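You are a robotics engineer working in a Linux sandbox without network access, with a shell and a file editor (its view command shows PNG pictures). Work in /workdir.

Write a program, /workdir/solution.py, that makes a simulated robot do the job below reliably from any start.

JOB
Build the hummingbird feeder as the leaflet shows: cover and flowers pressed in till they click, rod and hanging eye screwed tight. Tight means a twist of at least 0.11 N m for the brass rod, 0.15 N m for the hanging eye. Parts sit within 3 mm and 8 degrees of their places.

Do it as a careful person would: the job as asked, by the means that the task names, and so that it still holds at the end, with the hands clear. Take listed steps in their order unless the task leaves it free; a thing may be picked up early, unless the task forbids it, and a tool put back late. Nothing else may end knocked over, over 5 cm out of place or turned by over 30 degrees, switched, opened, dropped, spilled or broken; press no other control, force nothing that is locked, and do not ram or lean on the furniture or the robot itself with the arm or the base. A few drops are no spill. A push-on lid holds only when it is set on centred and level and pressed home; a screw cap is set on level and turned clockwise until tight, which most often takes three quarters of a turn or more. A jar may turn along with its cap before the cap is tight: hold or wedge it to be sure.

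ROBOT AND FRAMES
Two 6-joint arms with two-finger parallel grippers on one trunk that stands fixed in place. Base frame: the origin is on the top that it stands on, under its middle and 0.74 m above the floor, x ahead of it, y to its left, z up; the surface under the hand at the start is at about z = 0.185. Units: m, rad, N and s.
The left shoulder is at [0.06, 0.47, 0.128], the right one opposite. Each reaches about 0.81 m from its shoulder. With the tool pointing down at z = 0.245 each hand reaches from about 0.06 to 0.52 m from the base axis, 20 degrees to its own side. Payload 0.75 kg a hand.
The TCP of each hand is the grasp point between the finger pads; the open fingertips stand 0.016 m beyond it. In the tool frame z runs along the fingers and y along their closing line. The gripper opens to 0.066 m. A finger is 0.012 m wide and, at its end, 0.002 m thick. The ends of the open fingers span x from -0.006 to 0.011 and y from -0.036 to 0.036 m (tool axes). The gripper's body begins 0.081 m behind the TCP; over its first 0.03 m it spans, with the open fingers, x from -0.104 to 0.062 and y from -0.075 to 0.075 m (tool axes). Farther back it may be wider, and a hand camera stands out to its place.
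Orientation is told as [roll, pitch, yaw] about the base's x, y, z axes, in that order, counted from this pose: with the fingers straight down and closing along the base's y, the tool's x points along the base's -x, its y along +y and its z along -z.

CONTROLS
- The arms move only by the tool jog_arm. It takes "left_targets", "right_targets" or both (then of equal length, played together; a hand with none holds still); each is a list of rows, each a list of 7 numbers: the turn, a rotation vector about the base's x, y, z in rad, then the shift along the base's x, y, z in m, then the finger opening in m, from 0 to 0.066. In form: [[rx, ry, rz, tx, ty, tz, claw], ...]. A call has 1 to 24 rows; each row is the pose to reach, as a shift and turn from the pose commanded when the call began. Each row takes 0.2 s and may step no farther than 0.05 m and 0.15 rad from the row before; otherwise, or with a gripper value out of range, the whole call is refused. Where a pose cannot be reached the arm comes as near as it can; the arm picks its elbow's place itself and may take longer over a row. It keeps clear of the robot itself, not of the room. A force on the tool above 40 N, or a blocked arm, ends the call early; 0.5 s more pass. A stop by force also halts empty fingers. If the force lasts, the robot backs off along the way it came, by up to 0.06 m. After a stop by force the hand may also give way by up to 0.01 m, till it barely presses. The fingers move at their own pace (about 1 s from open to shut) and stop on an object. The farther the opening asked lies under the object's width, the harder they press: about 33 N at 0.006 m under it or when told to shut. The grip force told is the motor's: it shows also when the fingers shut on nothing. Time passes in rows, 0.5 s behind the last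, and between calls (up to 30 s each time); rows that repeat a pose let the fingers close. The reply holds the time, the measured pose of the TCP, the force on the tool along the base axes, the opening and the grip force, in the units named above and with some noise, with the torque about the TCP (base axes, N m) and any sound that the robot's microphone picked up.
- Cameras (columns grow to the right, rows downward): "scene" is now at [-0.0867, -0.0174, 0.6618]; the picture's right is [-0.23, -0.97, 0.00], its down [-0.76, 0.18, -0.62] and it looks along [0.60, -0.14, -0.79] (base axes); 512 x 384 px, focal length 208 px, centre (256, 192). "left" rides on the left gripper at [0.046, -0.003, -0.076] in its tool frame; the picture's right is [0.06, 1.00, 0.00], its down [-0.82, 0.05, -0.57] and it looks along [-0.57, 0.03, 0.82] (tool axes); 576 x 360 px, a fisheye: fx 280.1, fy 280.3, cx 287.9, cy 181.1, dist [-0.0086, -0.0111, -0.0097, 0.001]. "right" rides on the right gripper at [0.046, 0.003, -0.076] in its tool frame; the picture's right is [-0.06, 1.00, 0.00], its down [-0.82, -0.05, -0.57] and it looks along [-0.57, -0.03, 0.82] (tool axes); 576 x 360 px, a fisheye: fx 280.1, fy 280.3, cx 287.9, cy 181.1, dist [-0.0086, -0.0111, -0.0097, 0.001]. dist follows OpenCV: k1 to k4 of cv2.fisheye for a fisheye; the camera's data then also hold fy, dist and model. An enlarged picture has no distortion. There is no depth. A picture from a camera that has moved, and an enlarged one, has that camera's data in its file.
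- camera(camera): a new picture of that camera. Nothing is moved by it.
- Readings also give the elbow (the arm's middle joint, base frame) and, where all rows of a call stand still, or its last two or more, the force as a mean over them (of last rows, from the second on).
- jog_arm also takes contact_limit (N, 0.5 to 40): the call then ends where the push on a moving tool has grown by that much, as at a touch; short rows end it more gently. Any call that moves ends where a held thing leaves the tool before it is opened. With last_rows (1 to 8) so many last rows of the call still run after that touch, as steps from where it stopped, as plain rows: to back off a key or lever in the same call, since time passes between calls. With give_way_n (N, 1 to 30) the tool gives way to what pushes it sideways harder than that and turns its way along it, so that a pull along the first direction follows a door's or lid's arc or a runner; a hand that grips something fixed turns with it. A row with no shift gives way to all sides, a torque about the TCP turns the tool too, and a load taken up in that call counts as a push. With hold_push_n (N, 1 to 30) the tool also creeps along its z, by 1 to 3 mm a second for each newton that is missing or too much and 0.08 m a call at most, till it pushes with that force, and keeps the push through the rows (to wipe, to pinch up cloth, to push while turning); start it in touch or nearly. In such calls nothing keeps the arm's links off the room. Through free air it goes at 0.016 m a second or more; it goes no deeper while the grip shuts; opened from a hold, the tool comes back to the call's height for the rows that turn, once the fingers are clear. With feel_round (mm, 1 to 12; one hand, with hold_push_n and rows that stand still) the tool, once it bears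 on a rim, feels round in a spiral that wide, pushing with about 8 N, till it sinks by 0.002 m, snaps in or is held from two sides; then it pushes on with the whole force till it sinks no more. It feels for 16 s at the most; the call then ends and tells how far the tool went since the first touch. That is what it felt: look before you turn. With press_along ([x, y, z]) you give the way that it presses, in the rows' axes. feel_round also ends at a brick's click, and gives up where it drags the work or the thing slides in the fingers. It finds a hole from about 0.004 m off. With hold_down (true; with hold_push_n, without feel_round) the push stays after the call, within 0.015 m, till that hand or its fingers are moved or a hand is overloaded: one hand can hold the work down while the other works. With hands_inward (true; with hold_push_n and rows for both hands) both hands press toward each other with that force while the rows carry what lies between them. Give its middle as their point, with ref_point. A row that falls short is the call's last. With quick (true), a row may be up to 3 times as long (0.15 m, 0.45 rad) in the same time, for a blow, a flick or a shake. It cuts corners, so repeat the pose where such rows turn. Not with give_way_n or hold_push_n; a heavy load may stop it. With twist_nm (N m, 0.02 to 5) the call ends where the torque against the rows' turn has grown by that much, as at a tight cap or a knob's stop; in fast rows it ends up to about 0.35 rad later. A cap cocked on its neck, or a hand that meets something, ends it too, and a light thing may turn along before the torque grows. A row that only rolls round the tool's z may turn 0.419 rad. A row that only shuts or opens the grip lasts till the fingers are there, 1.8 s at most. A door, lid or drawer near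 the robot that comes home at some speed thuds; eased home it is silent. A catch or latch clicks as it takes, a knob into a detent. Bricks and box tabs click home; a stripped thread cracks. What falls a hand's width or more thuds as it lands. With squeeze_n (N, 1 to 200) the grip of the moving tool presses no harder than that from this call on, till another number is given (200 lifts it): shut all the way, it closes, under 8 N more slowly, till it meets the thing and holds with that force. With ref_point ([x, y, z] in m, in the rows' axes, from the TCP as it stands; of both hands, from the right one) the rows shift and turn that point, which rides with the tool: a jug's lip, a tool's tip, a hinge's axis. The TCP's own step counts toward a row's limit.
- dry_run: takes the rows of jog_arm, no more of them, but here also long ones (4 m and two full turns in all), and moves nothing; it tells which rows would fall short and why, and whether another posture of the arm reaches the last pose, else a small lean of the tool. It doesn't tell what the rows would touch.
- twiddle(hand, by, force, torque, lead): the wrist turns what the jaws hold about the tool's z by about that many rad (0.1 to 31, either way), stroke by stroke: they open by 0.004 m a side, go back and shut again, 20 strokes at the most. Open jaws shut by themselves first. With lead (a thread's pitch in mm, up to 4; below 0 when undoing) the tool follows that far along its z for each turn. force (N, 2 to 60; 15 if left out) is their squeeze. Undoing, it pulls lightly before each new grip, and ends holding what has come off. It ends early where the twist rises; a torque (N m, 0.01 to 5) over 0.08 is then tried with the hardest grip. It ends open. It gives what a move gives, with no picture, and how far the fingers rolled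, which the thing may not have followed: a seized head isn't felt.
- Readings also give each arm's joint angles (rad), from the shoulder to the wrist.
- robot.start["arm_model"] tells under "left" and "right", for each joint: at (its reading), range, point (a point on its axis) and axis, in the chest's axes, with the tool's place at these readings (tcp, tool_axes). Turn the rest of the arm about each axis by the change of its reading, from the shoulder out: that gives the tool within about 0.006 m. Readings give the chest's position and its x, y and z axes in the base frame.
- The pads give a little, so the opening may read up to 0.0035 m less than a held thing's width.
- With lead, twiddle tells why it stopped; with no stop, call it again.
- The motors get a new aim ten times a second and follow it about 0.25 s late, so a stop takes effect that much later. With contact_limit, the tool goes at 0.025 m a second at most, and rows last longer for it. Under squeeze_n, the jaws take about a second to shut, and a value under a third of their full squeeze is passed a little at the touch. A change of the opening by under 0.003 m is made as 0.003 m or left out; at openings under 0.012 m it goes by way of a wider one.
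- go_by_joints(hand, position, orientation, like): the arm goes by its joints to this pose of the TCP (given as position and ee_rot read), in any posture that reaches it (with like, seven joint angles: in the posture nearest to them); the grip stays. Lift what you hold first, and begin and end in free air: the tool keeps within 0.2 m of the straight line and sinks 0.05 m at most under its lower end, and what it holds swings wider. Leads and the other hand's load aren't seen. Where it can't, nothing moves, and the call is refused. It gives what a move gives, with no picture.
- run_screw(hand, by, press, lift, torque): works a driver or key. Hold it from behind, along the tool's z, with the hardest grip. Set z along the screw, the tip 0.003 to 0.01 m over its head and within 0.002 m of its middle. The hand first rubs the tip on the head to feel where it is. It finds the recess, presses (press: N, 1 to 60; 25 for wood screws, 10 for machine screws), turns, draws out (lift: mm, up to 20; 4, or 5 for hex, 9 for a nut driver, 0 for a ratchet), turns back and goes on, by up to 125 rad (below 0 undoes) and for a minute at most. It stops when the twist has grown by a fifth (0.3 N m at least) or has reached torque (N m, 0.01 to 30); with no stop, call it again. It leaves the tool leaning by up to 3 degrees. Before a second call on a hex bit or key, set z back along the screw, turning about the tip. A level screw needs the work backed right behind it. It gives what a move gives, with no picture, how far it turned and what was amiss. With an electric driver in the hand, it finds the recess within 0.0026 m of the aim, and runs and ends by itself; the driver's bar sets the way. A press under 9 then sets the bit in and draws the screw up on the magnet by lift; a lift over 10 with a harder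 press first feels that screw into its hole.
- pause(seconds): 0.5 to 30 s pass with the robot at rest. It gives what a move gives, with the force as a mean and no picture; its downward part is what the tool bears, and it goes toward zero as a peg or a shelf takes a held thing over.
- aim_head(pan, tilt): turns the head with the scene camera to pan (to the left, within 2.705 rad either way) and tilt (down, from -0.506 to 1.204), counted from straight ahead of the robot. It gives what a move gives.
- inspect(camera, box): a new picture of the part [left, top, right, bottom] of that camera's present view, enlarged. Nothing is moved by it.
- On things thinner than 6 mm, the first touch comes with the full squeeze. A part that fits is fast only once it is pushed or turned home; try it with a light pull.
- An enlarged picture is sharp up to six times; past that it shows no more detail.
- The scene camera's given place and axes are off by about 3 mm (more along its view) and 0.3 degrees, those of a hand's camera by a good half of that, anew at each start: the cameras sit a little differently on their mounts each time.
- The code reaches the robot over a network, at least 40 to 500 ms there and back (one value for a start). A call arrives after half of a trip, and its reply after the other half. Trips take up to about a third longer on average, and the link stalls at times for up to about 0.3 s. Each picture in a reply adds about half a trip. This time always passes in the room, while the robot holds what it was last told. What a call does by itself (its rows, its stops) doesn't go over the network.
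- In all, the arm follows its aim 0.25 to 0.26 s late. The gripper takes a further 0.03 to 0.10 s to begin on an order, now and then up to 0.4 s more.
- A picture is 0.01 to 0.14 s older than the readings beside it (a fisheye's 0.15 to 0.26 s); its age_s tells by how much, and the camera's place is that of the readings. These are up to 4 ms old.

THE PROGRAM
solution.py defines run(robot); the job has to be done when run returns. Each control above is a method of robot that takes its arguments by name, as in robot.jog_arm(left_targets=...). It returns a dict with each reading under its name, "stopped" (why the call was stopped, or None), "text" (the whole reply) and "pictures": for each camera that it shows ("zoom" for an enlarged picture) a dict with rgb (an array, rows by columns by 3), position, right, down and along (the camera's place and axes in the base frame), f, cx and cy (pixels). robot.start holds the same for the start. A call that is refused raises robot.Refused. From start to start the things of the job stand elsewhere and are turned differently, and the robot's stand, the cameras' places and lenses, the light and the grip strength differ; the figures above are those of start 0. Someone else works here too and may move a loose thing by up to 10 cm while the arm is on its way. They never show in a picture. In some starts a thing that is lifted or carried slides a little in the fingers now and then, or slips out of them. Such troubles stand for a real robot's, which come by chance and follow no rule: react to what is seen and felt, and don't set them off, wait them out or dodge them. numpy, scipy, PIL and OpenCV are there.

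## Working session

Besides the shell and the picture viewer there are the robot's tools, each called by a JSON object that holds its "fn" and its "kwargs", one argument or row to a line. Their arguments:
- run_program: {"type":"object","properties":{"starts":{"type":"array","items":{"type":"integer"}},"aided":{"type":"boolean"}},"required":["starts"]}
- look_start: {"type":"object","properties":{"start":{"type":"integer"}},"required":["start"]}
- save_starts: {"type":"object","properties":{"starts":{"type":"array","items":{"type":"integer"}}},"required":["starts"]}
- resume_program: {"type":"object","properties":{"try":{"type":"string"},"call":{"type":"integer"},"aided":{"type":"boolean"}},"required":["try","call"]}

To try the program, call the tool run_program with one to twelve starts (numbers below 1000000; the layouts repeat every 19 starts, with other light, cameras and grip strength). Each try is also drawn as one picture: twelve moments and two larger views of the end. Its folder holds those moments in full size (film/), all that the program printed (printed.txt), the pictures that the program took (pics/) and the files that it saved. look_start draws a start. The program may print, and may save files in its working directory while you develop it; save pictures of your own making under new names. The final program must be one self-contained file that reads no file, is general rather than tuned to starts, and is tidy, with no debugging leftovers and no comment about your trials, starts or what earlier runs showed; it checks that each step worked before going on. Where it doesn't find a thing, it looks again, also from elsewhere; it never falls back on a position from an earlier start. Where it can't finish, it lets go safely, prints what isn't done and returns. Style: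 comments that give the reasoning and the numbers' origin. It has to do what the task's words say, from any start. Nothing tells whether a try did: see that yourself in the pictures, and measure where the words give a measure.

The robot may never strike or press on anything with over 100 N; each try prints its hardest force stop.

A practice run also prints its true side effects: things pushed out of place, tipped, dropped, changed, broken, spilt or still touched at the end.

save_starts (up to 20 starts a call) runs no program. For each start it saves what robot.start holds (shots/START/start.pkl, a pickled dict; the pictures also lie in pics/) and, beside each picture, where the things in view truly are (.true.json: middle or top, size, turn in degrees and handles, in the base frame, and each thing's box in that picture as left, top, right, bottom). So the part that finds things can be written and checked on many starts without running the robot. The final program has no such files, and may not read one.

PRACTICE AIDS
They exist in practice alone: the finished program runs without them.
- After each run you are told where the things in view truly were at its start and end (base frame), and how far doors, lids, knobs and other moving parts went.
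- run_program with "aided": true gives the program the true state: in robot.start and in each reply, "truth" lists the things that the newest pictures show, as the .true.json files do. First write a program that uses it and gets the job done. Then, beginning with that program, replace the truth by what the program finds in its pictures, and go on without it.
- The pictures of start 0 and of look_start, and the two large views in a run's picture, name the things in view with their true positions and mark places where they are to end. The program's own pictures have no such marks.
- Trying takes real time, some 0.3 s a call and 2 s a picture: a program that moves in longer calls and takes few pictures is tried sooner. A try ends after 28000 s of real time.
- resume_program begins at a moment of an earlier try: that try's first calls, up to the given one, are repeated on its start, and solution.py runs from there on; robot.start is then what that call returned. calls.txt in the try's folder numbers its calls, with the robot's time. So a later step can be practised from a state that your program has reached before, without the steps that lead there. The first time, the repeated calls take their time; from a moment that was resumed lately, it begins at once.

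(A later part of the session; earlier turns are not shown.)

{"fn": "run_program", "kwargs": {
  "starts": [0,2,3,4,9,11],
  "aided": true
}}

```text
start 0: the program ran to its end; ended at 1111 s after 642 calls; force stops 0; side effects: none; picture: runs/040_start0/film.png
truly, at the start (base frame, m): nectar basin middle [0.46, -0.089, 0.033], turned -67.0 degrees; perch ring middle [0.421, -0.327, 0.02], turned 91.0 degrees; ant moat cup middle [0.585, -0.264, 0.018], turned 91.0 degrees; feeder cover middle [0.431, 0.142, 0.02], turned 90.0 degrees; flower port middle [0.591, 0.084, 0.019], turned 90.0 degrees; flower port middle [0.591, 0.144, 0.019], turned 90.0 degrees; flower port middle [0.624, 0.245, 0.017], turned -80.0 degrees; brass rod middle [0.589, -0.336, 0.057], turned 91.0 degrees; hanging eye middle [0.59, -0.396, 0.029], turned 91.0 degrees; breakfast plate middle [0.255, -0.83, 0.196], turned 180.0 degrees; berry bowl middle [0.295, -1.035, 0.208], turned 180.0 degrees
truly, at the end (base frame, m): nectar basin middle [0.418, -0.328, 0.038], turned -108.0 degrees; perch ring middle [0.418, -0.327, 0.026], turned 95.0 degrees; ant moat cup middle [0.418, -0.328, 0.146], turned 100.0 degrees; feeder cover middle [0.418, -0.328, 0.048], turned 49.0 degrees; flower port middle [0.454, -0.359, 0.049], turned 29.0 degrees; flower port middle [0.427, -0.281, 0.049], turned 41.0 degrees; flower port middle [0.372, -0.344, 0.049], turned -161.0 degrees; brass rod middle [0.418, -0.328, 0.115], turned 100.0 degrees; hanging eye middle [0.418, -0.328, 0.183], turned 17.0 degrees; perch tray middle [0.471, -0.326, 0.007], turned 91.0 degrees; flower tray middle [0.471, 0.142, 0.009], turned 90.0 degrees; feeder leaflet middle [0.18, -0.06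, 0.133], turned 90.0 degrees
3 y49.0 t0
 [586] sight_of cover by right m0.80 s0.83 at [ 416.2 -327.9   34.3] moved [-0.1  0.1  0.5] [-0.   0.1  0. ]
   586 aim r tilt1 [ 416.5 -328.4  191.1] [-1.  -0.3] F [ 1.  0. -7.] Tz -0.05 roll -1.534 w 46.1 | 418 -327 6 y-108.0 t0
   589 aim r tilt2 [ 417.7 -328.   183.9] [-2.1 -0.4] F [ 0.  1. -2.] Tz -0.01 roll -1.539 w 46.1 | 418 -327 6 y-108.0 t0
   595 roll r tilt3 [ 416.8 -329.3  182. ] [-2.6 -0.9] F [ 4.  2. 17.] Tz 0.1 roll 1.591 w 21.1 | 418 -327 64 y101.0 t0 | 418 -327 160 y112.0 t0 | 418 -327 33 y49.0 t0
 [599] sight_of cover by right m0.81 s0.84 at [ 416.1 -328.    33.8] moved [-0.1 -0.2 -0.4] [-0.   0.2 -0. ]
   600 aim r tilt0 [ 416.6 -327.5  184.1] [-0.1 -0.2] F [17.  6.  4.] Tz 0.0 roll -1.559 w 46.2 | 418 -327 6 y-108.0 t0
   600 aim r tilt0 [ 416.6 -327.5  184.1] [-0.1 -0.2] F [17.  6.  4.] Tz 0.0 roll -1.559 w 46.2 | 418 -327 6 y-108.0 t0
   606 roll r tilt1 [ 415.7 -330.3  182.9] [ 0.  -0.6] F [ 6.  1. 13.] Tz 0.11 roll 1.596 w 21.1 | 417 -328 64 y100.0 t0 | 417 -328 159 y-69.0 t0 | 417 -328 33 y49.0 t0
 [610] sight_of cover by right m0.80 s0.83 at [ 415.2 -328.7   34.3] moved [-1.  -0.6  0.5] [-0.1  0.3 -0.3]
   611 aim r tilt1 [ 416.3 -327.7  190.1] [ 0.7 -0.2] F [-1. -0. -3.] Tz 0.01 roll -1.521 w 46.1 | 417 -328 6 y-109.0 t0
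   612 aim r tilt1 [ 417.  -327.4  183.5] [-0.3 -0.5] F [-10.  -3.  -4.] Tz 0.0 roll -1.522 w 46.1 | 417 -328 6 y-109.0 t0
   618 roll r tilt1 [ 417.1 -329.5  180.6] [-0.9 -1.2] F [ 0. -1. 18.] Tz 0.14 roll 1.594 w 21.0 | 418 -327 64 y100.0 t0 | 419 -327 159 y114.0 t0 | 418 -327 33 y49.0 t0
 [622] sight_of cover by right m0.77 s0.84 at [ 416.7 -328.    34.1] moved [ 1.5  0.7 -0.2] [-0.1  0.4  0.2]
   623 aim r tilt0 [ 416.8 -328.2  183.1] [ 0.2 -0.1] F [17.  7.  4.] Tz -0.01 roll -1.569 w 46.1 | 418 -327 6 y-109.0 t0
   623 aim r tilt0 [ 416.8 -328.2  183.1] [ 0.2 -0.1] F [17.  7.  4.] Tz -0.01 roll -1.569 w 46.1 | 418 -327 6 y-109.0 t0
   [629] jog_arm stopped in row 19 (right hand): the torque grew by the amount asked; the command 
   629 roll r tilt0 [ 415.3 -329.3  181.2] [-0.2 -0.2] F [-1.  0. -1.] Tz -0.17 roll 0.248 w 20.7 | 418 -328 64 y100.0 t0 | 418 -328 159 y23.0 t0 | 418 -328 33 y49.0 t0
   [632] jog_arm stopped in row 3 (right hand): the torque grew by the amount asked; the commande 
   632 roll r tilt0 [ 415.2 -329.2  180.8] [-0.2 -0.2] F [-4. -2.  0.] Tz -0.23 roll 0.331 w 20.7 | 418 -328 64 y100.0 t0 | 418 -328 159 y17.0 t0 | 418 -328 33 y49.0 t0
== 14 at call 635
The feeder is built.

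start 2: the program ran to its end; ended at 1114 s after 641 calls; force stops 2, the hardest at 40 N; side effects: none; picture: runs/040_start2/film.png
truly, at the start (base frame, m): nectar basin middle [0.465, 0.037, 0.033], turned 128.0 degrees; perch ring middle [0.432, -0.251, 0.02], turned 91.0 degrees; ant moat cup middle [0.597, -0.189, 0.018], turned 91.0 degrees; feeder cover middle [0.436, 0.292, 0.02], turned 85.0 degrees; flower port middle [0.59, 0.219, 0.019], turned 85.0 degrees; flower port middle [0.595, 0.278, 0.019], turned 85.0 degrees; flower port middle [0.625, 0.351, 0.017], turned -21.0 degrees; brass rod middle [0.6, -0.261, 0.057], turned 91.0 degrees; hanging eye middle [0.601, -0.321, 0.029], turned 91.0 degrees; feeder leaflet middle [0.183, 0.095, 0.133], turned 91.0 degrees; flower tray middle [0.475, 0.289, 0.009], turned 85.0 degrees; perch tray middle [0.482, -0.25, 0.007], turned 91.0 degrees
truly, at the end (base frame, m): nectar basin middle [0.435, -0.252, 0.038], turned 76.0 degrees; perch ring middle [0.434, -0.253, 0.026], turned 54.0 degrees; ant moat cup middle [0.436, -0.252, 0.146], turned 90.0 degrees; feeder cover middle [0.435, -0.252, 0.048], turned 59.0 degrees; flower port middle [0.476, -0.277, 0.049], turned 19.0 degrees; flower port middle [0.436, -0.204, 0.049], turned 9.0 degrees; flower port middle [0.393, -0.275, 0.049], turned -141.0 degrees; brass rod middle [0.435, -0.252, 0.115], turned 99.0 degrees; hanging eye middle [0.435, -0.252, 0.183], turned 19.0 degrees; breakfast plate middle [0.255, -0.73, 0.196], turned 180.0 degrees; flower tray middle [0.475, 0.289, 0.009], turned 85.0 degrees; perch tray middle [0.483, -0.25, 0.007], turned 91.0 degrees; feeder leaflet middle [0.183, 0.095, 0.133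], turned 91.0 degrees
0 | 436 -252 161 y-44.0 t0 | 436 -251 33 y60.0 t0
 [577] sight_of cover by right m0.80 s0.83 at [ 437.7 -249.5   31.2] moved [ 0.4 -0.  -0. ] [ 0.   0.2 -0. ]
   580 aim r tilt0 [ 437.8 -251.   184.9] [-0.4 -0.1] F [-9. -6. -8.] Tz 0.04 roll -1.549 w 45.6 | 436 -251 6 y77.0 t0
   581 aim r tilt1 [ 438.4 -250.4  179.7] [-1.  -0.4] F [-16. -10.  -6.] Tz 0.05 roll -1.549 w 45.6 | 436 -251 6 y77.0 t0
   587 roll r tilt1 [ 437.3 -249.8  179.9] [-1.  -0.2] F [7. 3. 5.] Tz 0.07 roll 1.597 w 20.7 | 436 -252 64 y99.0 t0 | 436 -252 160 y136.0 t0 | 436 -252 33 y60.0 t0
 [591] sight_of cover by right m0.81 s0.83 at [ 437.3 -249.9   31.3] moved [-0.5 -0.4  0.2] [ 0.   0.2 -0.5]
   592 aim r tilt0 [ 438.  -251.3  181.4] [ 0.1 -0.1] F [17. 10.  4.] Tz 0.02 roll -1.548 w 45.6 | 436 -252 6 y76.0 t0
   592 aim r tilt0 [ 438.  -251.3  181.4] [ 0.1 -0.1] F [17. 10.  4.] Tz 0.02 roll -1.548 w 45.6 | 436 -252 6 y76.0 t0
   598 roll r tilt0 [ 436.  -250.8  180.4] [0.1 0.3] F [2. 0. 7.] Tz 0.07 roll 1.591 w 20.7 | 435 -253 64 y99.0 t0 | 434 -253 160 y-44.0 t0 | 435 -253 33 y59.0 t0
 [602] sight_of cover by right m0.79 s0.83 at [ 436.3 -251.    31.2] moved [-0.9 -1.  -0.1] [ 0.   0.2 -0.3]
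   605 aim r tilt0 [ 438.4 -251.2  183.8] [0.3 0.4] F [ 5.  2. -0.] Tz 0.05 roll -1.553 w 45.6 | 435 -253 6 y76.0 t0
   607 aim r tilt0 [ 438.2 -250.9  180. ] [-0.1  0.1] F [ 2.  1. -0.] Tz 0.05 roll -1.552 w 45.6 | 435 -253 6 y76.0 t0
   613 roll r tilt1 [ 437. -251.  178.] [-0.5  0.4] F [-6. -5.  6.] Tz 0.08 roll 1.590 w 20.7 | 435 -252 64 y99.0 t0 | 435 -252 159 y136.0 t0 | 435 -252 33 y59.0 t0
 [617] sight_of cover by right m0.81 s0.83 at [ 436.7 -250.5   31.2] moved [ 0.4  0.5 -0. ] [-0.   0.3 -0.1]
   620 aim r tilt0 [ 437.4 -251.9  187.8] [-0.3  0. ] F [6. 4. 2.] Tz 0.01 roll -1.576 w 45.6 | 435 -252 6 y76.0 t0
   622 aim r tilt1 [ 438.1 -250.9  180.3] [-1.2 -0.2] F [-1. -0. -3.] Tz 0.0 roll -1.576 w 45.6 | 435 -252 6 y76.0 t0
   [627] jog_arm stopped in row 22 (right hand): the torque grew by the amount asked; the command 
   627 roll r tilt2 [ 436.8 -250.7  178.5] [-1.5 -0.3] F [-6. -4.  0.] Tz -0.13 roll 0.487 w 20.7 | 435 -252 64 y99.0 t0 | 435 -252 159 y22.0 t0 | 435 -252 33 y59.0 t0
   [631] jog_arm stopped in row 3 (right hand): the torque grew by the amount asked; the commande 
   631 roll r tilt2 [ 436.3 -250.4  177.6] [-1.7 -0.2] F [-5. -1.  0.] Tz -0.2 roll 0.535 w 20.7 | 435 -252 64 y99.0 t0 | 435 -252 159 y19.0 t0 | 435 -252 33 y59.0 t0
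== 14 at call 634
The feeder is built.

start 3: the program ran to its end; ended at 359 s after 208 calls; force stops 0; side effects: none; picture: runs/040_start3/film.png
truly, at the start (base frame, m): nectar basin middle [0.569, 0.005, 0.033], turned -111.0 degrees; perch ring middle [0.418, -0.283, 0.02], turned 88.0 degrees; ant moat cup middle [0.585, -0.229, 0.018], turned 88.0 degrees; feeder cover middle [0.451, 0.237, 0.02], turned 89.0 degrees; flower port middle [0.61, 0.176, 0.019], turned 89.0 degrees; flower port middle [0.611, 0.236, 0.019], turned 89.0 degrees; flower port middle [0.55, 0.406, 0.012], turned 123.0 degrees; brass rod middle [0.585, -0.301, 0.057], turned 88.0 degrees; hanging eye middle [0.583, -0.361, 0.029], turned 88.0 degrees; breakfast plate middle [0.255, -0.78, 0.196], turned 180.0 degrees; flower tray middle [0.491, 0.237, 0.009], turned 89.0 degrees; feeder leaflet middle [0.181, 0.048, 0.133], turned 91.0 degrees; berry bowl middle [0.295, -0.985, 0.208], turned 180.0 degrees
truly, at the end (base frame, m): nectar basin middle [0.346, 0.118, 0.033], turned -112.0 degrees; perch ring middle [0.463, -0.29, 0.015], turned 84.0 degrees; ant moat cup middle [0.545, 0.004, 0.018], turned 95.0 degrees; feeder cover middle [0.435, 0.291, 0.02], turned 76.0 degrees; flower port middle [0.576, 0.195, 0.019], turned 76.0 degrees; flower port middle [0.59, 0.253, 0.019], turned 76.0 degrees; flower port middle [0.55, 0.406, 0.012], turned 123.0 degrees; brass rod middle [0.586, -0.123, 0.015], turned 17.0 degrees; hanging eye middle [0.56, -0.128, 0.029], turned 95.0 degrees; breakfast plate middle [0.255, -0.78, 0.196], turned 180.0 degrees; flower tray middle [0.474, 0.282, 0.009], turned 76.0 degrees
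y right m0.28 s0.42 at [340.7 121.4   9.4] moved [8.4 1.2 1.4] [-0.2  1.1 -1. ]
 [167] sight_of perch ring by right m0.28 s0.41 at [341.4 120.7  -3.7] moved [-0.4  1.6 -3.2] [ 2.9 -0.4 -2.4]
 [167] sight_of perch ring by right m0.20 s0.42 at [342.1 118.6  -3.2] moved [-9.6 -0.  -2.5] [ 1.3 -0.1 -0.6]
 [167] sight_of perch ring by right m0.25 s0.39 at [340.4 122.8   0.2] moved [8.3 4.2 0.4] [-0.3 -0.1  0.2]
 [167] sight_of perch ring by right m0.72 s0.39 at [341.6 122.7  12.9] moved [-0.8  1.  -3.1] [-1.6 -0.6 -0. ]
 [172] sight_of perch ring by right m0.87 s0.39 at [347.6 123.9  64.9] moved [ 1.1 -0.8  2.1] [ 0.2 -1.   0.2]
 [172] sight_of basin by right m0.87 s0.69 at [345.5 122.3   0.1] moved [0.8 1.5 0.9] [-0.8 -2.5  1.3]
   176 aim r tilt1 [329.6  30.7  83.1] [0.4 0.6] F [10. 19.  4.] Tz -0.03 roll 1.338 w 4.1 | 352 120 62 y77.0 t4 | 346 118 0 y-112.0 t0
   177 bring r tilt3 [327.4  27.6  50.1] [-1.3 -2.2] F [3. 5. 6.] Tz 0.08 roll 1.332 w 3.7 | 348 117 28 y77.0 t6 | 346 118 0 y-112.0 t0
 [180] sight_of perch ring by right m0.41 s0.32 at [342.3 126.2   3.6] moved [ 0.2  4.8 -4.7] [ 2.1  1.  -0.4]
 [180] sight_of perch ring by right m0.19 s0.38 at [343.9 122.    5.9] moved [-8.1  2.8 -2.1] [ 2.  -0.7 -0.9]
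 [180] sight_of perch ring by right m0.29 s0.37 at [340.4 124.7   9.5] moved [8.2 2.  1. ] [-2.2 -1.5 -0.4]
 [180] sight_of perch ring by right m0.27 s0.33 at [341.8 125.1  -1.9] moved [ 0.2  5.  -1.9] [ 1.2  0.4 -0.1]
 [180] sight_of perch ring by right m0.18 s0.43 at [344.6 119.1  -2.7] moved [-6.9  1.3 -2.5] [ 1.9 -1.7  0.2]
 [180] sight_of perch ring by right m0.19 s0.37 at [339.4 126.6   1.3] moved [7.6 5.3 1. ] [-0.5  0.1  0.3]
 [180] sight_of perch ring by right m0.85 s0.32 at [342.1 123.8  15.7] moved [-0.4  1.7 -0.9] [ 0.8  2.1 -0. ]
Trying to put on the perch ring: the right hand can't reach the perch ring's seat.
!! recover None call 182
 [190] sight_of perch ring by right m0.83 s0.35 at [ 451.  -291.6   23.9] moved [ 0.5 -1.5 -1.8] [-2.5 -1.   0.1]
## 3 put on the perch ring call 198 t 337.6
 [201] sight_of perch ring by right m0.35 s0.87 at [ 471.7 -291.5   -5.3] moved [ 1.7 -1.7 -0.2] [1.  0.3 0.1]
Trying to put on the perch ring: the perch ring isn't where it should be.
Not done: put on the perch ring; press on the cover; bring the feeder near the flowers; press in a flower; press in a flower; press in a flower; bring the feeder near the rod; set the rod on; screw the rod tight; put on the moat cup; set the eye on; screw the eye tight.

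start 4: the program ran to its end; ended at 848 s after 511 calls; force stops 0; side effects: none; picture: runs/040_start4/film.png
truly, at the start (base frame, m): nectar basin middle [0.172, 0.009, 0.033], turned -4.0 degrees; perch ring middle [0.018, -0.215, 0.02], turned 91.0 degrees; ant moat cup middle [0.182, -0.151, 0.018], turned 91.0 degrees; feeder cover middle [0.027, 0.245, 0.02], turned 91.0 degrees; flower port middle [0.188, 0.188, 0.019], turned 91.0 degrees; flower port middle [0.187, 0.248, 0.019], turned 91.0 degrees; flower port middle [0.214, 0.341, 0.017], turned 87.0 degrees; brass rod middle [0.187, -0.223, 0.057], turned 91.0 degrees; hanging eye middle [0.188, -0.283, 0.029], turned 91.0 degrees; perch tray middle [0.068, -0.213, 0.007], turned 91.0 degrees; flower tray middle [0.067, 0.245, 0.009], turned 91.0 degrees
truly, at the end (base frame, m): nectar basin middle [0.015, -0.223, 0.038], turned 55.0 degrees; perch ring middle [0.016, -0.223, 0.026], turned 124.0 degrees; ant moat cup middle [0.014, -0.222, 0.146], turned 119.0 degrees; feeder cover middle [0.015, -0.223, 0.048], turned 128.0 degrees; flower port middle [0.053, -0.193, 0.049], turned 148.0 degrees; flower port middle [-0.03, -0.205, 0.049], turned 128.0 degrees; flower port middle [0.021, -0.27, 0.049], turned 108.0 degrees; brass rod middle [0.015, -0.223, 0.115], turned 129.0 degrees; hanging eye middle [0.015, -0.223, 0.183], turned 85.0 degrees; flower tray middle [0.067, 0.247, 0.009], turned 92.0 degrees; perch tray middle [0.068, -0.214, 0.007], turned 91.0 degrees
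 | 14 -221 160 y11.0 t0 | 14 -222 33 y128.0 t0
 [458] sight_of cover by right m0.82 s0.83 at [  11.1 -219.7   32.6] moved [-0.5  0.2 -0. ] [-0.3 -0.6 -0.1]
   459 aim r tilt0 [  11.6 -220.1  182.6] [ 0.1 -0.2] F [-4. 12.  4.] Tz 0.05 roll -1.556 w 46.0 | 14 -222 6 y55.0 t0
   459 aim r tilt0 [  11.6 -220.1  182.6] [ 0.1 -0.2] F [-4. 12.  4.] Tz 0.05 roll -1.556 w 46.0 | 14 -222 6 y55.0 t0
   464 roll r tilt0 [  11.8 -221.2  181.9] [ 0.1 -0. ] F [-1. 10. 14.] Tz 0.06 roll 1.600 w 21.0 | 15 -223 64 y128.0 t0 | 15 -223 160 y-170.0 t0 | 15 -223 33 y128.0 t0
 [468] sight_of cover by right m0.83 s0.83 at [  11.8 -220.9   32.8] moved [ 0.7 -1.3  0.2] [-0.3 -0.6 -0.1]
   470 aim r tilt0 [  11.3 -219.9  183.9] [-0.   0.4] F [-2.  4.  1.] Tz -0.02 roll -1.548 w 46.0 | 15 -223 6 y55.0 t0
   470 aim r tilt0 [  11.3 -219.9  183.9] [-0.   0.4] F [-2.  4.  1.] Tz -0.02 roll -1.548 w 46.0 | 15 -223 6 y55.0 t0
   476 roll r tilt0 [  12.6 -220.3  182.6] [0.2 0.3] F [ 3. -3. 11.] Tz 0.08 roll 1.596 w 21.0 | 15 -222 64 y128.0 t0 | 15 -222 159 y10.0 t0 | 15 -222 33 y128.0 t0
 [480] sight_of cover by right m0.83 s0.83 at [  11.3 -220.4   32.7] moved [-0.5  0.5 -0.1] [-0.4 -0.5  0.1]
   482 aim r tilt0 [  12.5 -221.   187.3] [ 0.3 -0.1] F [ 0.  3. -3.] Tz -0.02 roll -1.549 w 46.0 | 15 -222 6 y55.0 t0
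   483 aim r tilt1 [  12.1 -219.9  182.7] [ 0.5 -1. ] F [ 2. -4.  1.] Tz 0.0 roll -1.548 w 46.0 | 15 -222 6 y55.0 t0
   488 roll r tilt2 [  11.4 -220.2  181.3] [ 0.5 -1.6] F [ 1. -5. 13.] Tz 0.07 roll 1.593 w 21.0 | 15 -222 64 y128.0 t0 | 15 -222 159 y-170.0 t0 | 15 -222 33 y128.0 t0
 [492] sight_of cover by right m0.82 s0.83 at [  11.4 -220.3   32.6] moved [ 0.1  0.1 -0.1] [-0.4 -0.6 -0.2]
   493 aim r tilt0 [  11.7 -220.   181.1] [ 0.2 -0.3] F [-5. 13.  4.] Tz 0.05 roll -1.546 w 46.0 | 15 -222 6 y55.0 t0
   493 aim r tilt0 [  11.7 -220.   181.1] [ 0.2 -0.3] F [-5. 13.  4.] Tz 0.05 roll -1.546 w 46.0 | 15 -222 6 y55.0 t0
   [498] jog_arm stopped in row 22 (right hand): the torque grew by the amount asked; the command 
   498 roll r tilt0 [  11.8 -222.2  179.3] [-0.  -0.2] F [-0. -1. -0.] Tz -0.28 roll 0.520 w 20.5 | 15 -223 64 y128.0 t0 | 15 -223 159 y88.0 t0 | 15 -223 33 y128.0 t0
   [501] jog_arm stopped in row 3 (right hand): the torque grew by the amount asked; the commande 
   501 roll r tilt0 [  11.7 -222.4  179.1] [ 0.1 -0.3] F [-0. -2.  0.] Tz -0.24 roll 0.587 w 20.8 | 15 -223 64 y129.0 t0 | 15 -223 159 y85.0 t0 | 15 -223 33 y128.0 t0
== 14 at call 504
The feeder is built.

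start 9: the program ran to its end; ended at 1038 s after 615 calls; force stops 0; side effects: none; picture: runs/040_start9/film.png
truly, at the start (base frame, m): nectar basin middle [0.564, 0.014, 0.033], turned -180.0 degrees; perch ring middle [0.41, -0.254, 0.02], turned 89.0 degrees; ant moat cup middle [0.576, -0.197, 0.018], turned 89.0 degrees; feeder cover middle [0.432, 0.267, 0.02], turned 93.0 degrees; flower port middle [0.595, 0.216, 0.019], turned 93.0 degrees; flower port middle [0.592, 0.276, 0.019], turned 93.0 degrees; flower port middle [0.586, 0.403, 0.01], turned 11.0 degrees; brass rod middle [0.578, -0.269, 0.057], turned 89.0 degrees; hanging eye middle [0.577, -0.329, 0.029], turned 89.0 degrees; breakfast plate middle [0.255, -0.73, 0.196], turned 180.0 degrees; berry bowl middle [0.295, -0.935, 0.208], turned 180.0 degrees; flower tray middle [0.472, 0.269, 0.009], turned 93.0 degrees; feeder leaflet middle [0.179, 0.052, 0.133], turned 90.0 degrees
truly, at the end (base frame, m): nectar basin middle [0.409, -0.256, 0.038], turned 129.0 degrees; perch ring middle [0.41, -0.256, 0.026], turned 61.0 degrees; ant moat cup middle [0.41, -0.256, 0.146], turned 107.0 degrees; feeder cover middle [0.409, -0.256, 0.048], turned 58.0 degrees; flower port middle [0.45, -0.281, 0.049], turned 18.0 degrees; flower port middle [0.41, -0.208, 0.049], turned -32.0 degrees; flower port middle [0.367, -0.279, 0.049], turned 148.0 degrees; brass rod middle [0.409, -0.256, 0.115], turned 109.0 degrees; hanging eye middle [0.409, -0.256, 0.183], turned 25.0 degrees; breakfast plate middle [0.255, -0.73, 0.196], turned 180.0 degrees; perch tray middle [0.46, -0.255, 0.007], turned 89.0 degrees; flower tray middle [0.472, 0.269, 0.009], turned 93.0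 degrees
t0 | 410 -255 33 y59.0 t0
 [554] sight_of cover by right m0.79 s0.83 at [ 408.6 -256.5   32.5] moved [0.4 0.4 0.4] [-0.5  0.3  0.3]
   558 aim r tilt0 [ 407.3 -256.6  184.5] [0.3 0.1] F [-8. -3. -4.] Tz -0.03 roll -1.548 w 46.1 | 410 -255 6 y129.0 t0
   559 aim r tilt0 [ 407.6 -256.3  183.8] [0.3 0.1] F [-6. -3.  2.] Tz 0.05 roll -1.548 w 46.1 | 410 -255 6 y129.0 t0
   564 roll r tilt0 [ 408.4 -256.7  181.8] [ 0.1 -0.3] F [ 5.  2. 23.] Tz 0.17 roll 1.592 w 21.1 | 410 -255 64 y109.0 t0 | 410 -255 160 y120.0 t0 | 410 -255 33 y59.0 t0
 [568] sight_of cover by right m0.75 s0.83 at [ 408.9 -256.6   32.3] moved [ 0.3 -0.  -0.2] [-0.5  0.3 -0.4]
   570 aim r tilt1 [ 408.  -256.4  180.6] [-0.4 -0.4] F [-5. -4. -6.] Tz 0.03 roll -1.554 w 46.1 | 410 -255 6 y129.0 t0
   574 aim r tilt0 [ 408.1 -255.7  182.4] [-0.2  0. ] F [ 4.  3. -2.] Tz -0.04 roll -1.555 w 46.1 | 410 -255 6 y129.0 t0
   582 roll r tilt0 [ 407.7 -257.3  181.1] [-0.3 -0.3] F [ 4.  3. 16.] Tz 0.12 roll 1.585 w 21.1 | 409 -256 64 y109.0 t0 | 409 -256 159 y-60.0 t0 | 409 -256 33 y59.0 t0
 [586] sight_of cover by right m0.77 s0.83 at [ 407.7 -256.8   32. ] moved [-1.2 -0.3 -0.3] [-0.5  0.2 -0.1]
   587 aim r tilt0 [ 407.5 -256.7  181.7] [-0.2 -0.2] F [18. 10.  5.] Tz -0.04 roll -1.551 w 46.1 | 409 -256 6 y129.0 t0
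   587 aim r tilt0 [ 407.5 -256.7  181.7] [-0.2 -0.2] F [18. 10.  5.] Tz -0.04 roll -1.551 w 46.1 | 409 -256 6 y129.0 t0
   592 roll r tilt0 [ 406.6 -257.9  180.4] [ 0.1 -0.4] F [11.  6. 12.] Tz 0.1 roll 1.593 w 21.1 | 408 -256 64 y109.0 t0 | 408 -256 159 y120.0 t0 | 408 -256 33 y58.0 t0
 [596] sight_of cover by right m0.77 s0.83 at [ 407.1 -257.3   32.2] moved [-0.6 -0.4  0.2] [-0.5  0.3 -0.3]
   597 aim r tilt0 [ 408.  -255.9  183.1] [-0.1 -0. ] F [2. 1. 7.] Tz 0.0 roll -1.543 w 46.1 | 408 -256 6 y129.0 t0
   598 aim r tilt0 [ 407.9 -255.9  182. ] [-0.2 -0.1] F [-11.  -6.  -3.] Tz -0.04 roll -1.542 w 46.1 | 408 -256 6 y129.0 t0
   [602] jog_arm stopped in row 20 (right hand): the torque grew by the amount asked; the command 
   602 roll r tilt1 [ 408.4 -256.6  178.1] [-0.6 -0.6] F [-3. -1. -0.] Tz -0.21 roll 0.283 w 20.6 | 409 -256 64 y109.0 t0 | 409 -256 159 y30.0 t0 | 409 -256 33 y58.0 t0
   [605] jog_arm stopped in row 3 (right hand): the torque grew by the amount asked; the commande 
   605 roll r tilt1 [ 408.4 -256.8  177.8] [-0.5 -0.7] F [-6. -2.  0.] Tz -0.23 roll 0.343 w 20.8 | 409 -256 64 y109.0 t0 | 409 -256 159 y25.0 t0 | 409 -256 33 y58.0 t0
== 14 at call 608
The feeder is built.

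start 11: the program ran to its end; ended at 1327 s after 649 calls; force stops 0; side effects: none; picture: runs/040_start11/film.png
truly, at the start (base frame, m): nectar basin middle [0.572, -0.097, 0.033], turned -11.0 degrees; perch ring middle [0.421, -0.345, 0.02], turned 92.0 degrees; ant moat cup middle [0.584, -0.28, 0.018], turned 92.0 degrees; feeder cover middle [0.422, 0.202, 0.02], turned 88.0 degrees; flower port middle [0.58, 0.137, 0.019], turned 88.0 degrees; flower port middle [0.582, 0.197, 0.019], turned 88.0 degrees; flower port middle [0.577, 0.289, 0.017], turned -145.0 degrees; brass rod middle [0.589, -0.352, 0.057], turned 92.0 degrees; hanging eye middle [0.591, -0.412, 0.029], turned 92.0 degrees; feeder leaflet middle [0.178, 0.032, 0.133], turned 90.0 degrees; flower tray middle [0.462, 0.201, 0.009], turned 88.0 degrees; perch tray middle [0.471, -0.344, 0.007], turned 92.0 degrees
truly, at the end (base frame, m): nectar basin middle [0.423, -0.346, 0.038], turned -35.0 degrees; perch ring middle [0.422, -0.347, 0.026], turned 81.0 degrees; ant moat cup middle [0.423, -0.346, 0.146], turned 97.0 degrees; feeder cover middle [0.423, -0.346, 0.048], turned 46.0 degrees; flower port middle [0.457, -0.38, 0.049], turned 75.0 degrees; flower port middle [0.435, -0.3, 0.049], turned -4.0 degrees; flower port middle [0.376, -0.359, 0.049], turned 85.0 degrees; brass rod middle [0.423, -0.346, 0.115], turned 86.0 degrees; hanging eye middle [0.423, -0.346, 0.183], turned 1.0 degrees; perch tray middle [0.473, -0.343, 0.007], turned 92.0 degrees; flower tray middle [0.463, 0.2, 0.009], turned 88.0 degrees
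 y-60.0 t0 | 421 -346 33 y45.0 t0
 [593] sight_of cover by right m0.73 s0.82 at [ 421.6 -344.2   30.5] moved [-0.8 -0.7  0.2] [ 0.4 -0.1 -0.2]
   595 aim r tilt1 [ 420.4 -345.7  188.8] [ 0.8 -0.1] F [ 2.  0. -1.] Tz 0.0 roll -1.528 w 45.6 | 421 -346 6 y-36.0 t0
   597 aim r tilt1 [ 420.7 -345.1  180.3] [-1.  -0.5] F [ 0.  1. -1.] Tz -0.03 roll -1.528 w 45.6 | 421 -346 6 y-36.0 t0
   603 roll r tilt1 [ 420.3 -343.9  178. ] [-1.  -0.2] F [ 9.  4. 22.] Tz 0.06 roll 1.598 w 20.6 | 422 -346 64 y85.0 t0 | 422 -346 160 y121.0 t0 | 422 -346 33 y45.0 t0
 [607] sight_of cover by right m0.70 s0.83 at [ 422.3 -344.3   30. ] moved [ 0.7 -0.1 -0.5] [ 0.3 -0.  -0. ]
   608 aim r tilt0 [ 420.7 -344.7  180. ] [-0.1 -0. ] F [16.  6.  4.] Tz -0.05 roll -1.566 w 45.6 | 422 -346 6 y-36.0 t0
   608 aim r tilt0 [ 420.7 -344.7  180. ] [-0.1 -0. ] F [16.  6.  4.] Tz -0.05 roll -1.566 w 45.6 | 422 -346 6 y-36.0 t0
   613 roll r tilt0 [ 418.9 -344.9  179.2] [-0.1  0. ] F [2. 0. 5.] Tz 0.09 roll 1.595 w 20.6 | 421 -347 64 y84.0 t0 | 421 -347 160 y-60.0 t0 | 421 -347 33 y44.0 t0
 [617] sight_of cover by right m0.74 s0.82 at [ 421.3 -345.3   30.3] moved [-0.9 -1.1  0.3] [ 0.3  0.  -0.7]
   618 aim r tilt1 [ 420.  -344.7  187. ] [0.4 0.6] F [-4. -0. -1.] Tz -0.08 roll -1.525 w 45.6 | 421 -347 6 y-36.0 t0
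   619 aim r tilt1 [ 421.4 -344.5  180. ] [-0.7  0.3] F [-6. -2.  1.] Tz -0.01 roll -1.526 w 45.6 | 421 -347 6 y-36.0 t0
   624 roll r tilt1 [ 420.9 -345.7  176.3] [-1.4 -0.1] F [ 2. -0. 21.] Tz 0.04 roll 1.595 w 20.7 | 422 -346 64 y84.0 t0 | 423 -346 159 y121.0 t0 | 422 -346 33 y44.0 t0
 [628] sight_of cover by right m0.72 s0.83 at [ 422.5 -344.9   30.6] moved [1.2 0.5 0.3] [ 0.3  0.1 -0.1]
   630 aim r tilt0 [ 421.3 -345.1  178.7] [ 0.1 -0.2] F [ 2. -0.  0.] Tz 0.02 roll -1.564 w 45.7 | 422 -346 6 y-37.0 t0
   630 aim r tilt0 [ 421.3 -345.1  178.7] [ 0.1 -0.2] F [ 2. -0.  0.] Tz 0.02 roll -1.564 w 45.7 | 422 -346 6 y-37.0 t0
   [635] jog_arm stopped in row 22 (right hand): the torque grew by the amount asked; the command 
   635 roll r tilt0 [ 420.6 -344.7  177.3] [-0.2  0. ] F [-0.  1.  1.] Tz -0.2 roll 0.520 w 20.6 | 423 -346 64 y84.0 t0 | 423 -346 159 y5.0 t0 | 423 -346 33 y44.0 t0
   [639] jog_arm stopped in row 3 (right hand): the torque grew by the amount asked; the commande 
   639 roll r tilt0 [ 420.2 -345.   176.7] [-0.3 -0.1] F [-1.  0. -1.] Tz -0.15 roll 0.601 w 20.6 | 423 -346 64 y86.0 t0 | 423 -346 159 y0.0 t0 | 423 -346 33 y45.0 t0
== 14 at call 642
The feeder is built.
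```

```bash
cd /workdir; cat > ev.py <<'EOF'
import sys,glob,re
for d in sorted(sum([glob.glob(f'runs/{a}*') for a in sys.argv[1:]],[]),key=lambda s:(s[:8],int(s.split('start')[1]))):
    L=open(d+'/printed.txt').read().split('\n');step='';cnt={};ev=[];low=[]
    for l in L:
        if l.startswith('## '): step=l.split()[1]
        m=re.match(r'\s+\d+ (bring|caught=False)',l)
        if m: cnt[step,m[1]]=cnt.get((step,m[1]),0)+1
        if l.startswith(('Trying','Not done','Traceback','The ')) or ('stopped' in l and 'torque grew' not in l and not l.startswith('Trying')): ev.append(f'   <{step}> '+l.strip()[:170])
    print(d,' '.join(f'{k[0]}:{k[1]}x{v}' for k,v in cnt.items() if v>1 or k[1]!='bring'));print('\n'.join(ev))
EOF
python3 ev.py 040; grep -v "sight_of perch" runs/040_start3/printed.txt | cut -c1-190 | head -60
```

```text
runs/040_start0 8:bringx2 12:bringx6
   <12> Trying to put on the moat cup: the moat cup doesn't go down.
   <14> The feeder is built.
runs/040_start2 3:bringx4
   <3> Trying to put on the perch ring: the perch ring isn't where it should be.
   <3> Trying to put on the perch ring: the perch ring isn't where it should be.
   <3> Trying to put on the perch ring: the perch ring isn't where it should be.
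   <9> [284] jog_arm stopped in row 4 (right hand): the force on the tool passed its limit at 40 N (t
   <9> Trying to bring the feeder near the rod: the right arm was stopped: stopped in row 4 (right hand): the force on the tool passed its limit at 40 N (the readings are from a
   <9> [292] jog_arm stopped in row 3 (right hand): the force on the tool passed its limit at 40 N (t
   <9> Trying to bring the feeder near the rod: the right arm was stopped: stopped in row 3 (right hand): the force on the tool passed its limit at 40 N (the readings are from a
   <14> The feeder is built.
runs/040_start3 3:bringx3
   <3> Trying to put on the perch ring: the perch ring isn't where it should be.
   <3> Trying to put on the perch ring: the perch ring isn't where it should be.
   <3> Trying to put on the perch ring: the basin isn't where it should be.
   <3> Trying to put on the perch ring: the right hand can't reach the perch ring's seat.
   <3> Trying to put on the perch ring: the perch ring isn't where it should be.
   <3> Not done: put on the perch ring; press on the cover; bring the feeder near the flowers; press in a flower; press in a flower; press in a flower; bring the feeder near the
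runs/040_start4 12:bringx3
   <14> The feeder is built.
runs/040_start9 
   <1> Trying to calibrate the arms: can't find the flower.
   <1> Trying to calibrate the arms: can't find the flower.
   <7> Trying to press in a flower: the left hand can't reach the flower's seat.
   <7> Trying to press in a flower: the left hand can't reach the flower's seat.
   <12> Trying to put on the moat cup: the moat cup isn't where it should be.
   <14> The feeder is built.
runs/040_start11 3:bringx2
   <2> Trying to draw the basin near: the basin isn't where it should be.
   <2> Trying to draw the basin near: the basin isn't where it should be.
   <3> Trying to put on the perch ring: the perch ring isn't where it should be.
   <4> [127] jog_arm stopped in row 6 (left hand): the held thing left the tool; the commanded pose i
   <4> Trying to press on the cover: the left arm was stopped: stopped in row 6 (left hand): the held thing left the tool; the commanded pose is now the measured one.
   <11> Trying to screw the rod tight: the cover isn't where it should be.
   <14> The feeder is built.
## 0 find the parts call 0 t 0.0
== 0 at call 13
## 1 calibrate the arms call 13 t 8.9
 [22] sight_of cover by left m0.91 s0.91 at [446.5 245.2   4.1] moved [-7.9  6.8  4.4] [1.2 1.8 0.5]
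 [23] sight_of cover by left m0.92 s0.91 at [452.  241.8   6.3] moved [-0.1 -0.  -0. ] [0. 0. 0.]
== 1 at call 31
## 2 draw the basin near call 31 t 56.4
 [34] sight_of basin by left m0.90 s0.86 at [571.8   9.8   1.3] moved [-0.3  3.6  5.3] [-0.1  0.2 -0. ]
 [37] sight_of basin by left m0.92 s0.68 at [572.8   8.7   1.6] moved [ 1.3 -0.7  0.3] [-0. -0. -0.]
   40 aim l tilt37 [568.2  13.8  57.7] [ 24.5 -24.7] F [-8.  8. -3.] Tz 0.0 roll 0.099 w 31.8 | 569 5 0 y-111.0 t0
   40 aim l tilt37 [568.2  13.8  57.7] [ 24.5 -24.7] F [-8.  8. -3.] Tz 0.0 roll 0.099 w 31.8 | 569 5 0 y-111.0 t0
   41 grasp l tilt37 [568.   13.6  57.9] [ 24.5 -24.7] F [-2.  2.  1.] Tz 0.02 roll 0.098 w 15.2 | 569 5 0 y-111.0 t0
 [43] sight_of basin by left m0.85 s0.47 at [572.8   9.5  23.8] moved [ 0.4  0.8 -0.4] [-0.  -0.1 -0. ]
 [46] sight_of basin by left m0.84 s0.48 at [410.6  -3.9  16.3] moved [ 0. -0. -0.] [-0.  0.  0.]
 [50] sight_of basin by left m0.93 s0.65 at [413.   -6.3   0.1] moved [-0.7  0.4 -0.2] [ 0.1  0.1 -0. ]
== 2 at call 50
## 3 put on the perch ring call 50 t 93.4
Trying to put on the perch ring: the perch ring isn't where it should be.
!! recover perch ring call 58
## 3 put on the perch ring call 68 t 117.8
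   79 aim r tilt0 [ 443.5 -389.3   32.8] [ 0.  -0.1] F [ 2.  0. -2.] Tz 0.02 roll 0.183 w 21.8 | 410 -13 0 y-121.0 t0
   79 aim r tilt0 [ 443.5 -389.3   32.8] [ 0.  -0.1] F [ 2.  0. -2.] Tz 0.02 roll 0.183 w 21.8 | 410 -13 0 y-121.0 t0
   80 grasp r tilt0 [ 444.7 -389.5   32.9] [0.4 0.1] F [ 7.  3. -1.] Tz 0.02 roll 0.180 w 4.1 | 445 -294 5 y90.0 t0
Trying to put on the perch ring: the perch ring isn't where it should be.
!! recover perch ring call 85
## 3 put on the perch ring call 100 t 177.2
   108 aim r tilt0 [ 449.  -388.3   25.7] [-0.1 -0. ] F [3. 0. 6.] Tz -0.08 roll 0.193 w 22.6 | 345 118 0 y-113.0 t0
   108 aim r tilt0 [ 449.  -388.3   25.7] [-0.1 -0. ] F [3. 0. 6.] Tz -0.08 roll 0.193 w 22.6 | 345 118 0 y-113.0 t0
   109 grasp r tilt0 [ 448.8 -388.1   25.2] [ 0.  -0.1] F [ 3. -1.  7.] Tz -0.04 roll 0.197 w 3.7 | 450 -293 0 y88.0 t0
 [114] sight_of basin by right m0.14 s0.59 at [418.7   7.1   3.2] moved [ 5.6 13.4  3.1] [ 0.4 -1.1  0.3]
Trying to put on the perch ring: the basin isn't where it should be.
!! recover basin call 114
## 3 put on the perch ring call 129 t 224.7
   137 aim r tilt0 [ 451.  -386.1   28.5] [0.  0.1] F [2. 0. 6.] Tz 0.0 roll 0.217 w 21.8 | 345 118 0 y-113.0 t0
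   137 aim r tilt0 [ 451.  -386.1   28.5] [0.  0.1] F [2. 0. 6.] Tz 0.0 roll 0.217 w 21.8 | 345 118 0 y-113.0 t0
   138 grasp r tilt0 [ 451.1 -386.3   28.1] [ 0.2 -0. ] F [ 3. -0.  6.] Tz -0.04 roll 0.219 w 4.1 | 452 -291 1 y89.0 t0
 [143] sight_of basin by right m0.88 s0.67 at [343.9 121.5  -0.1] moved [-4.5  3.1  4.6] [-0.8 -2.9  0.3]
 [145] sight_of basin by right m0.85 s0.68 at [344.2 120.9  -1. ] moved [ 0.3 -0.6 -0.9] [-0.9 -2.8  0.3]
   149 aim r tilt5 [339.6  26.9  83.3] [0.4 4.6] F [-3. -4. -1.] Tz 0.02 roll 1.179 w 4.1 | 350 118 58 y83.0 t2 | 345 118 0 y-113.0 t0
   150 bring r tilt3 [337.9  24.4  52.5] [-1.1  2.3] F [-12. -21.  -2.] Tz 0.02 roll 1.178 w 4.1 | 348 116 29 y83.0 t5 | 345 118 0 y-113.0 t0
 [157] sight_of basin by right m0.85 s0.64 at [344.4 121.7  -0. ] moved [0.2 0.7 1. ] [-1.5 -2.2  2.3]
 [159] sight_of basin by right m0.87 s0.68 at [344.7 120.9  -0.7] moved [ 0.3 -0.8 -0.7] [-0.9 -2.8  0.9]
   163 aim r tilt3 [343.3  28.   86.8] [1.1 2.9] F [ -8. -15.  -5.] Tz -0.02 roll 1.143 w 4.1 | 349 119 63 y86.0 t3 | 345 118 0 y-113.0 t0
   164 bring r tilt1 [340.2  25.8  50.7] [-0.8  0.2] F [-12. -19.  -2.] Tz -0.01 roll 1.142 w 4.1 | 346 117 22 y86.0 t4 | 345 118 0 y-113.0 t0
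 [172] sight_of basin by right m0.87 s0.69 at [345.5 122.3   0.1] moved [0.8 1.5 0.9] [-0.8 -2.5  1.3]
   176 aim r tilt1 [329.6  30.7  83.1] [0.4 0.6] F [10. 19.  4.] Tz -0.03 roll 1.338 w 4.1 | 352 120 62 y77.0 t4 | 346 118 0 y-112.0 t0
   177 bring r tilt3 [327.4  27.6  50.1] [-1.3 -2.2] F [3. 5. 6.] Tz 0.08 roll 1.332 w 3.7 | 348 117 28 y77.0 t6 | 346 118 0 y-112.0 t0
Trying to put on the perch ring: the right hand can't reach the perch ring's seat.
!! recover None call 182
## 3 put on the perch ring call 198 t 337.6
Trying to put on the perch ring: the perch ring isn't where it should be.
Not done: put on the perch ring; press on the cover; bring the feeder near the flowers; press in a flower; press in a flower; press in a flower; bring the feeder near the rod; set the rod on
```

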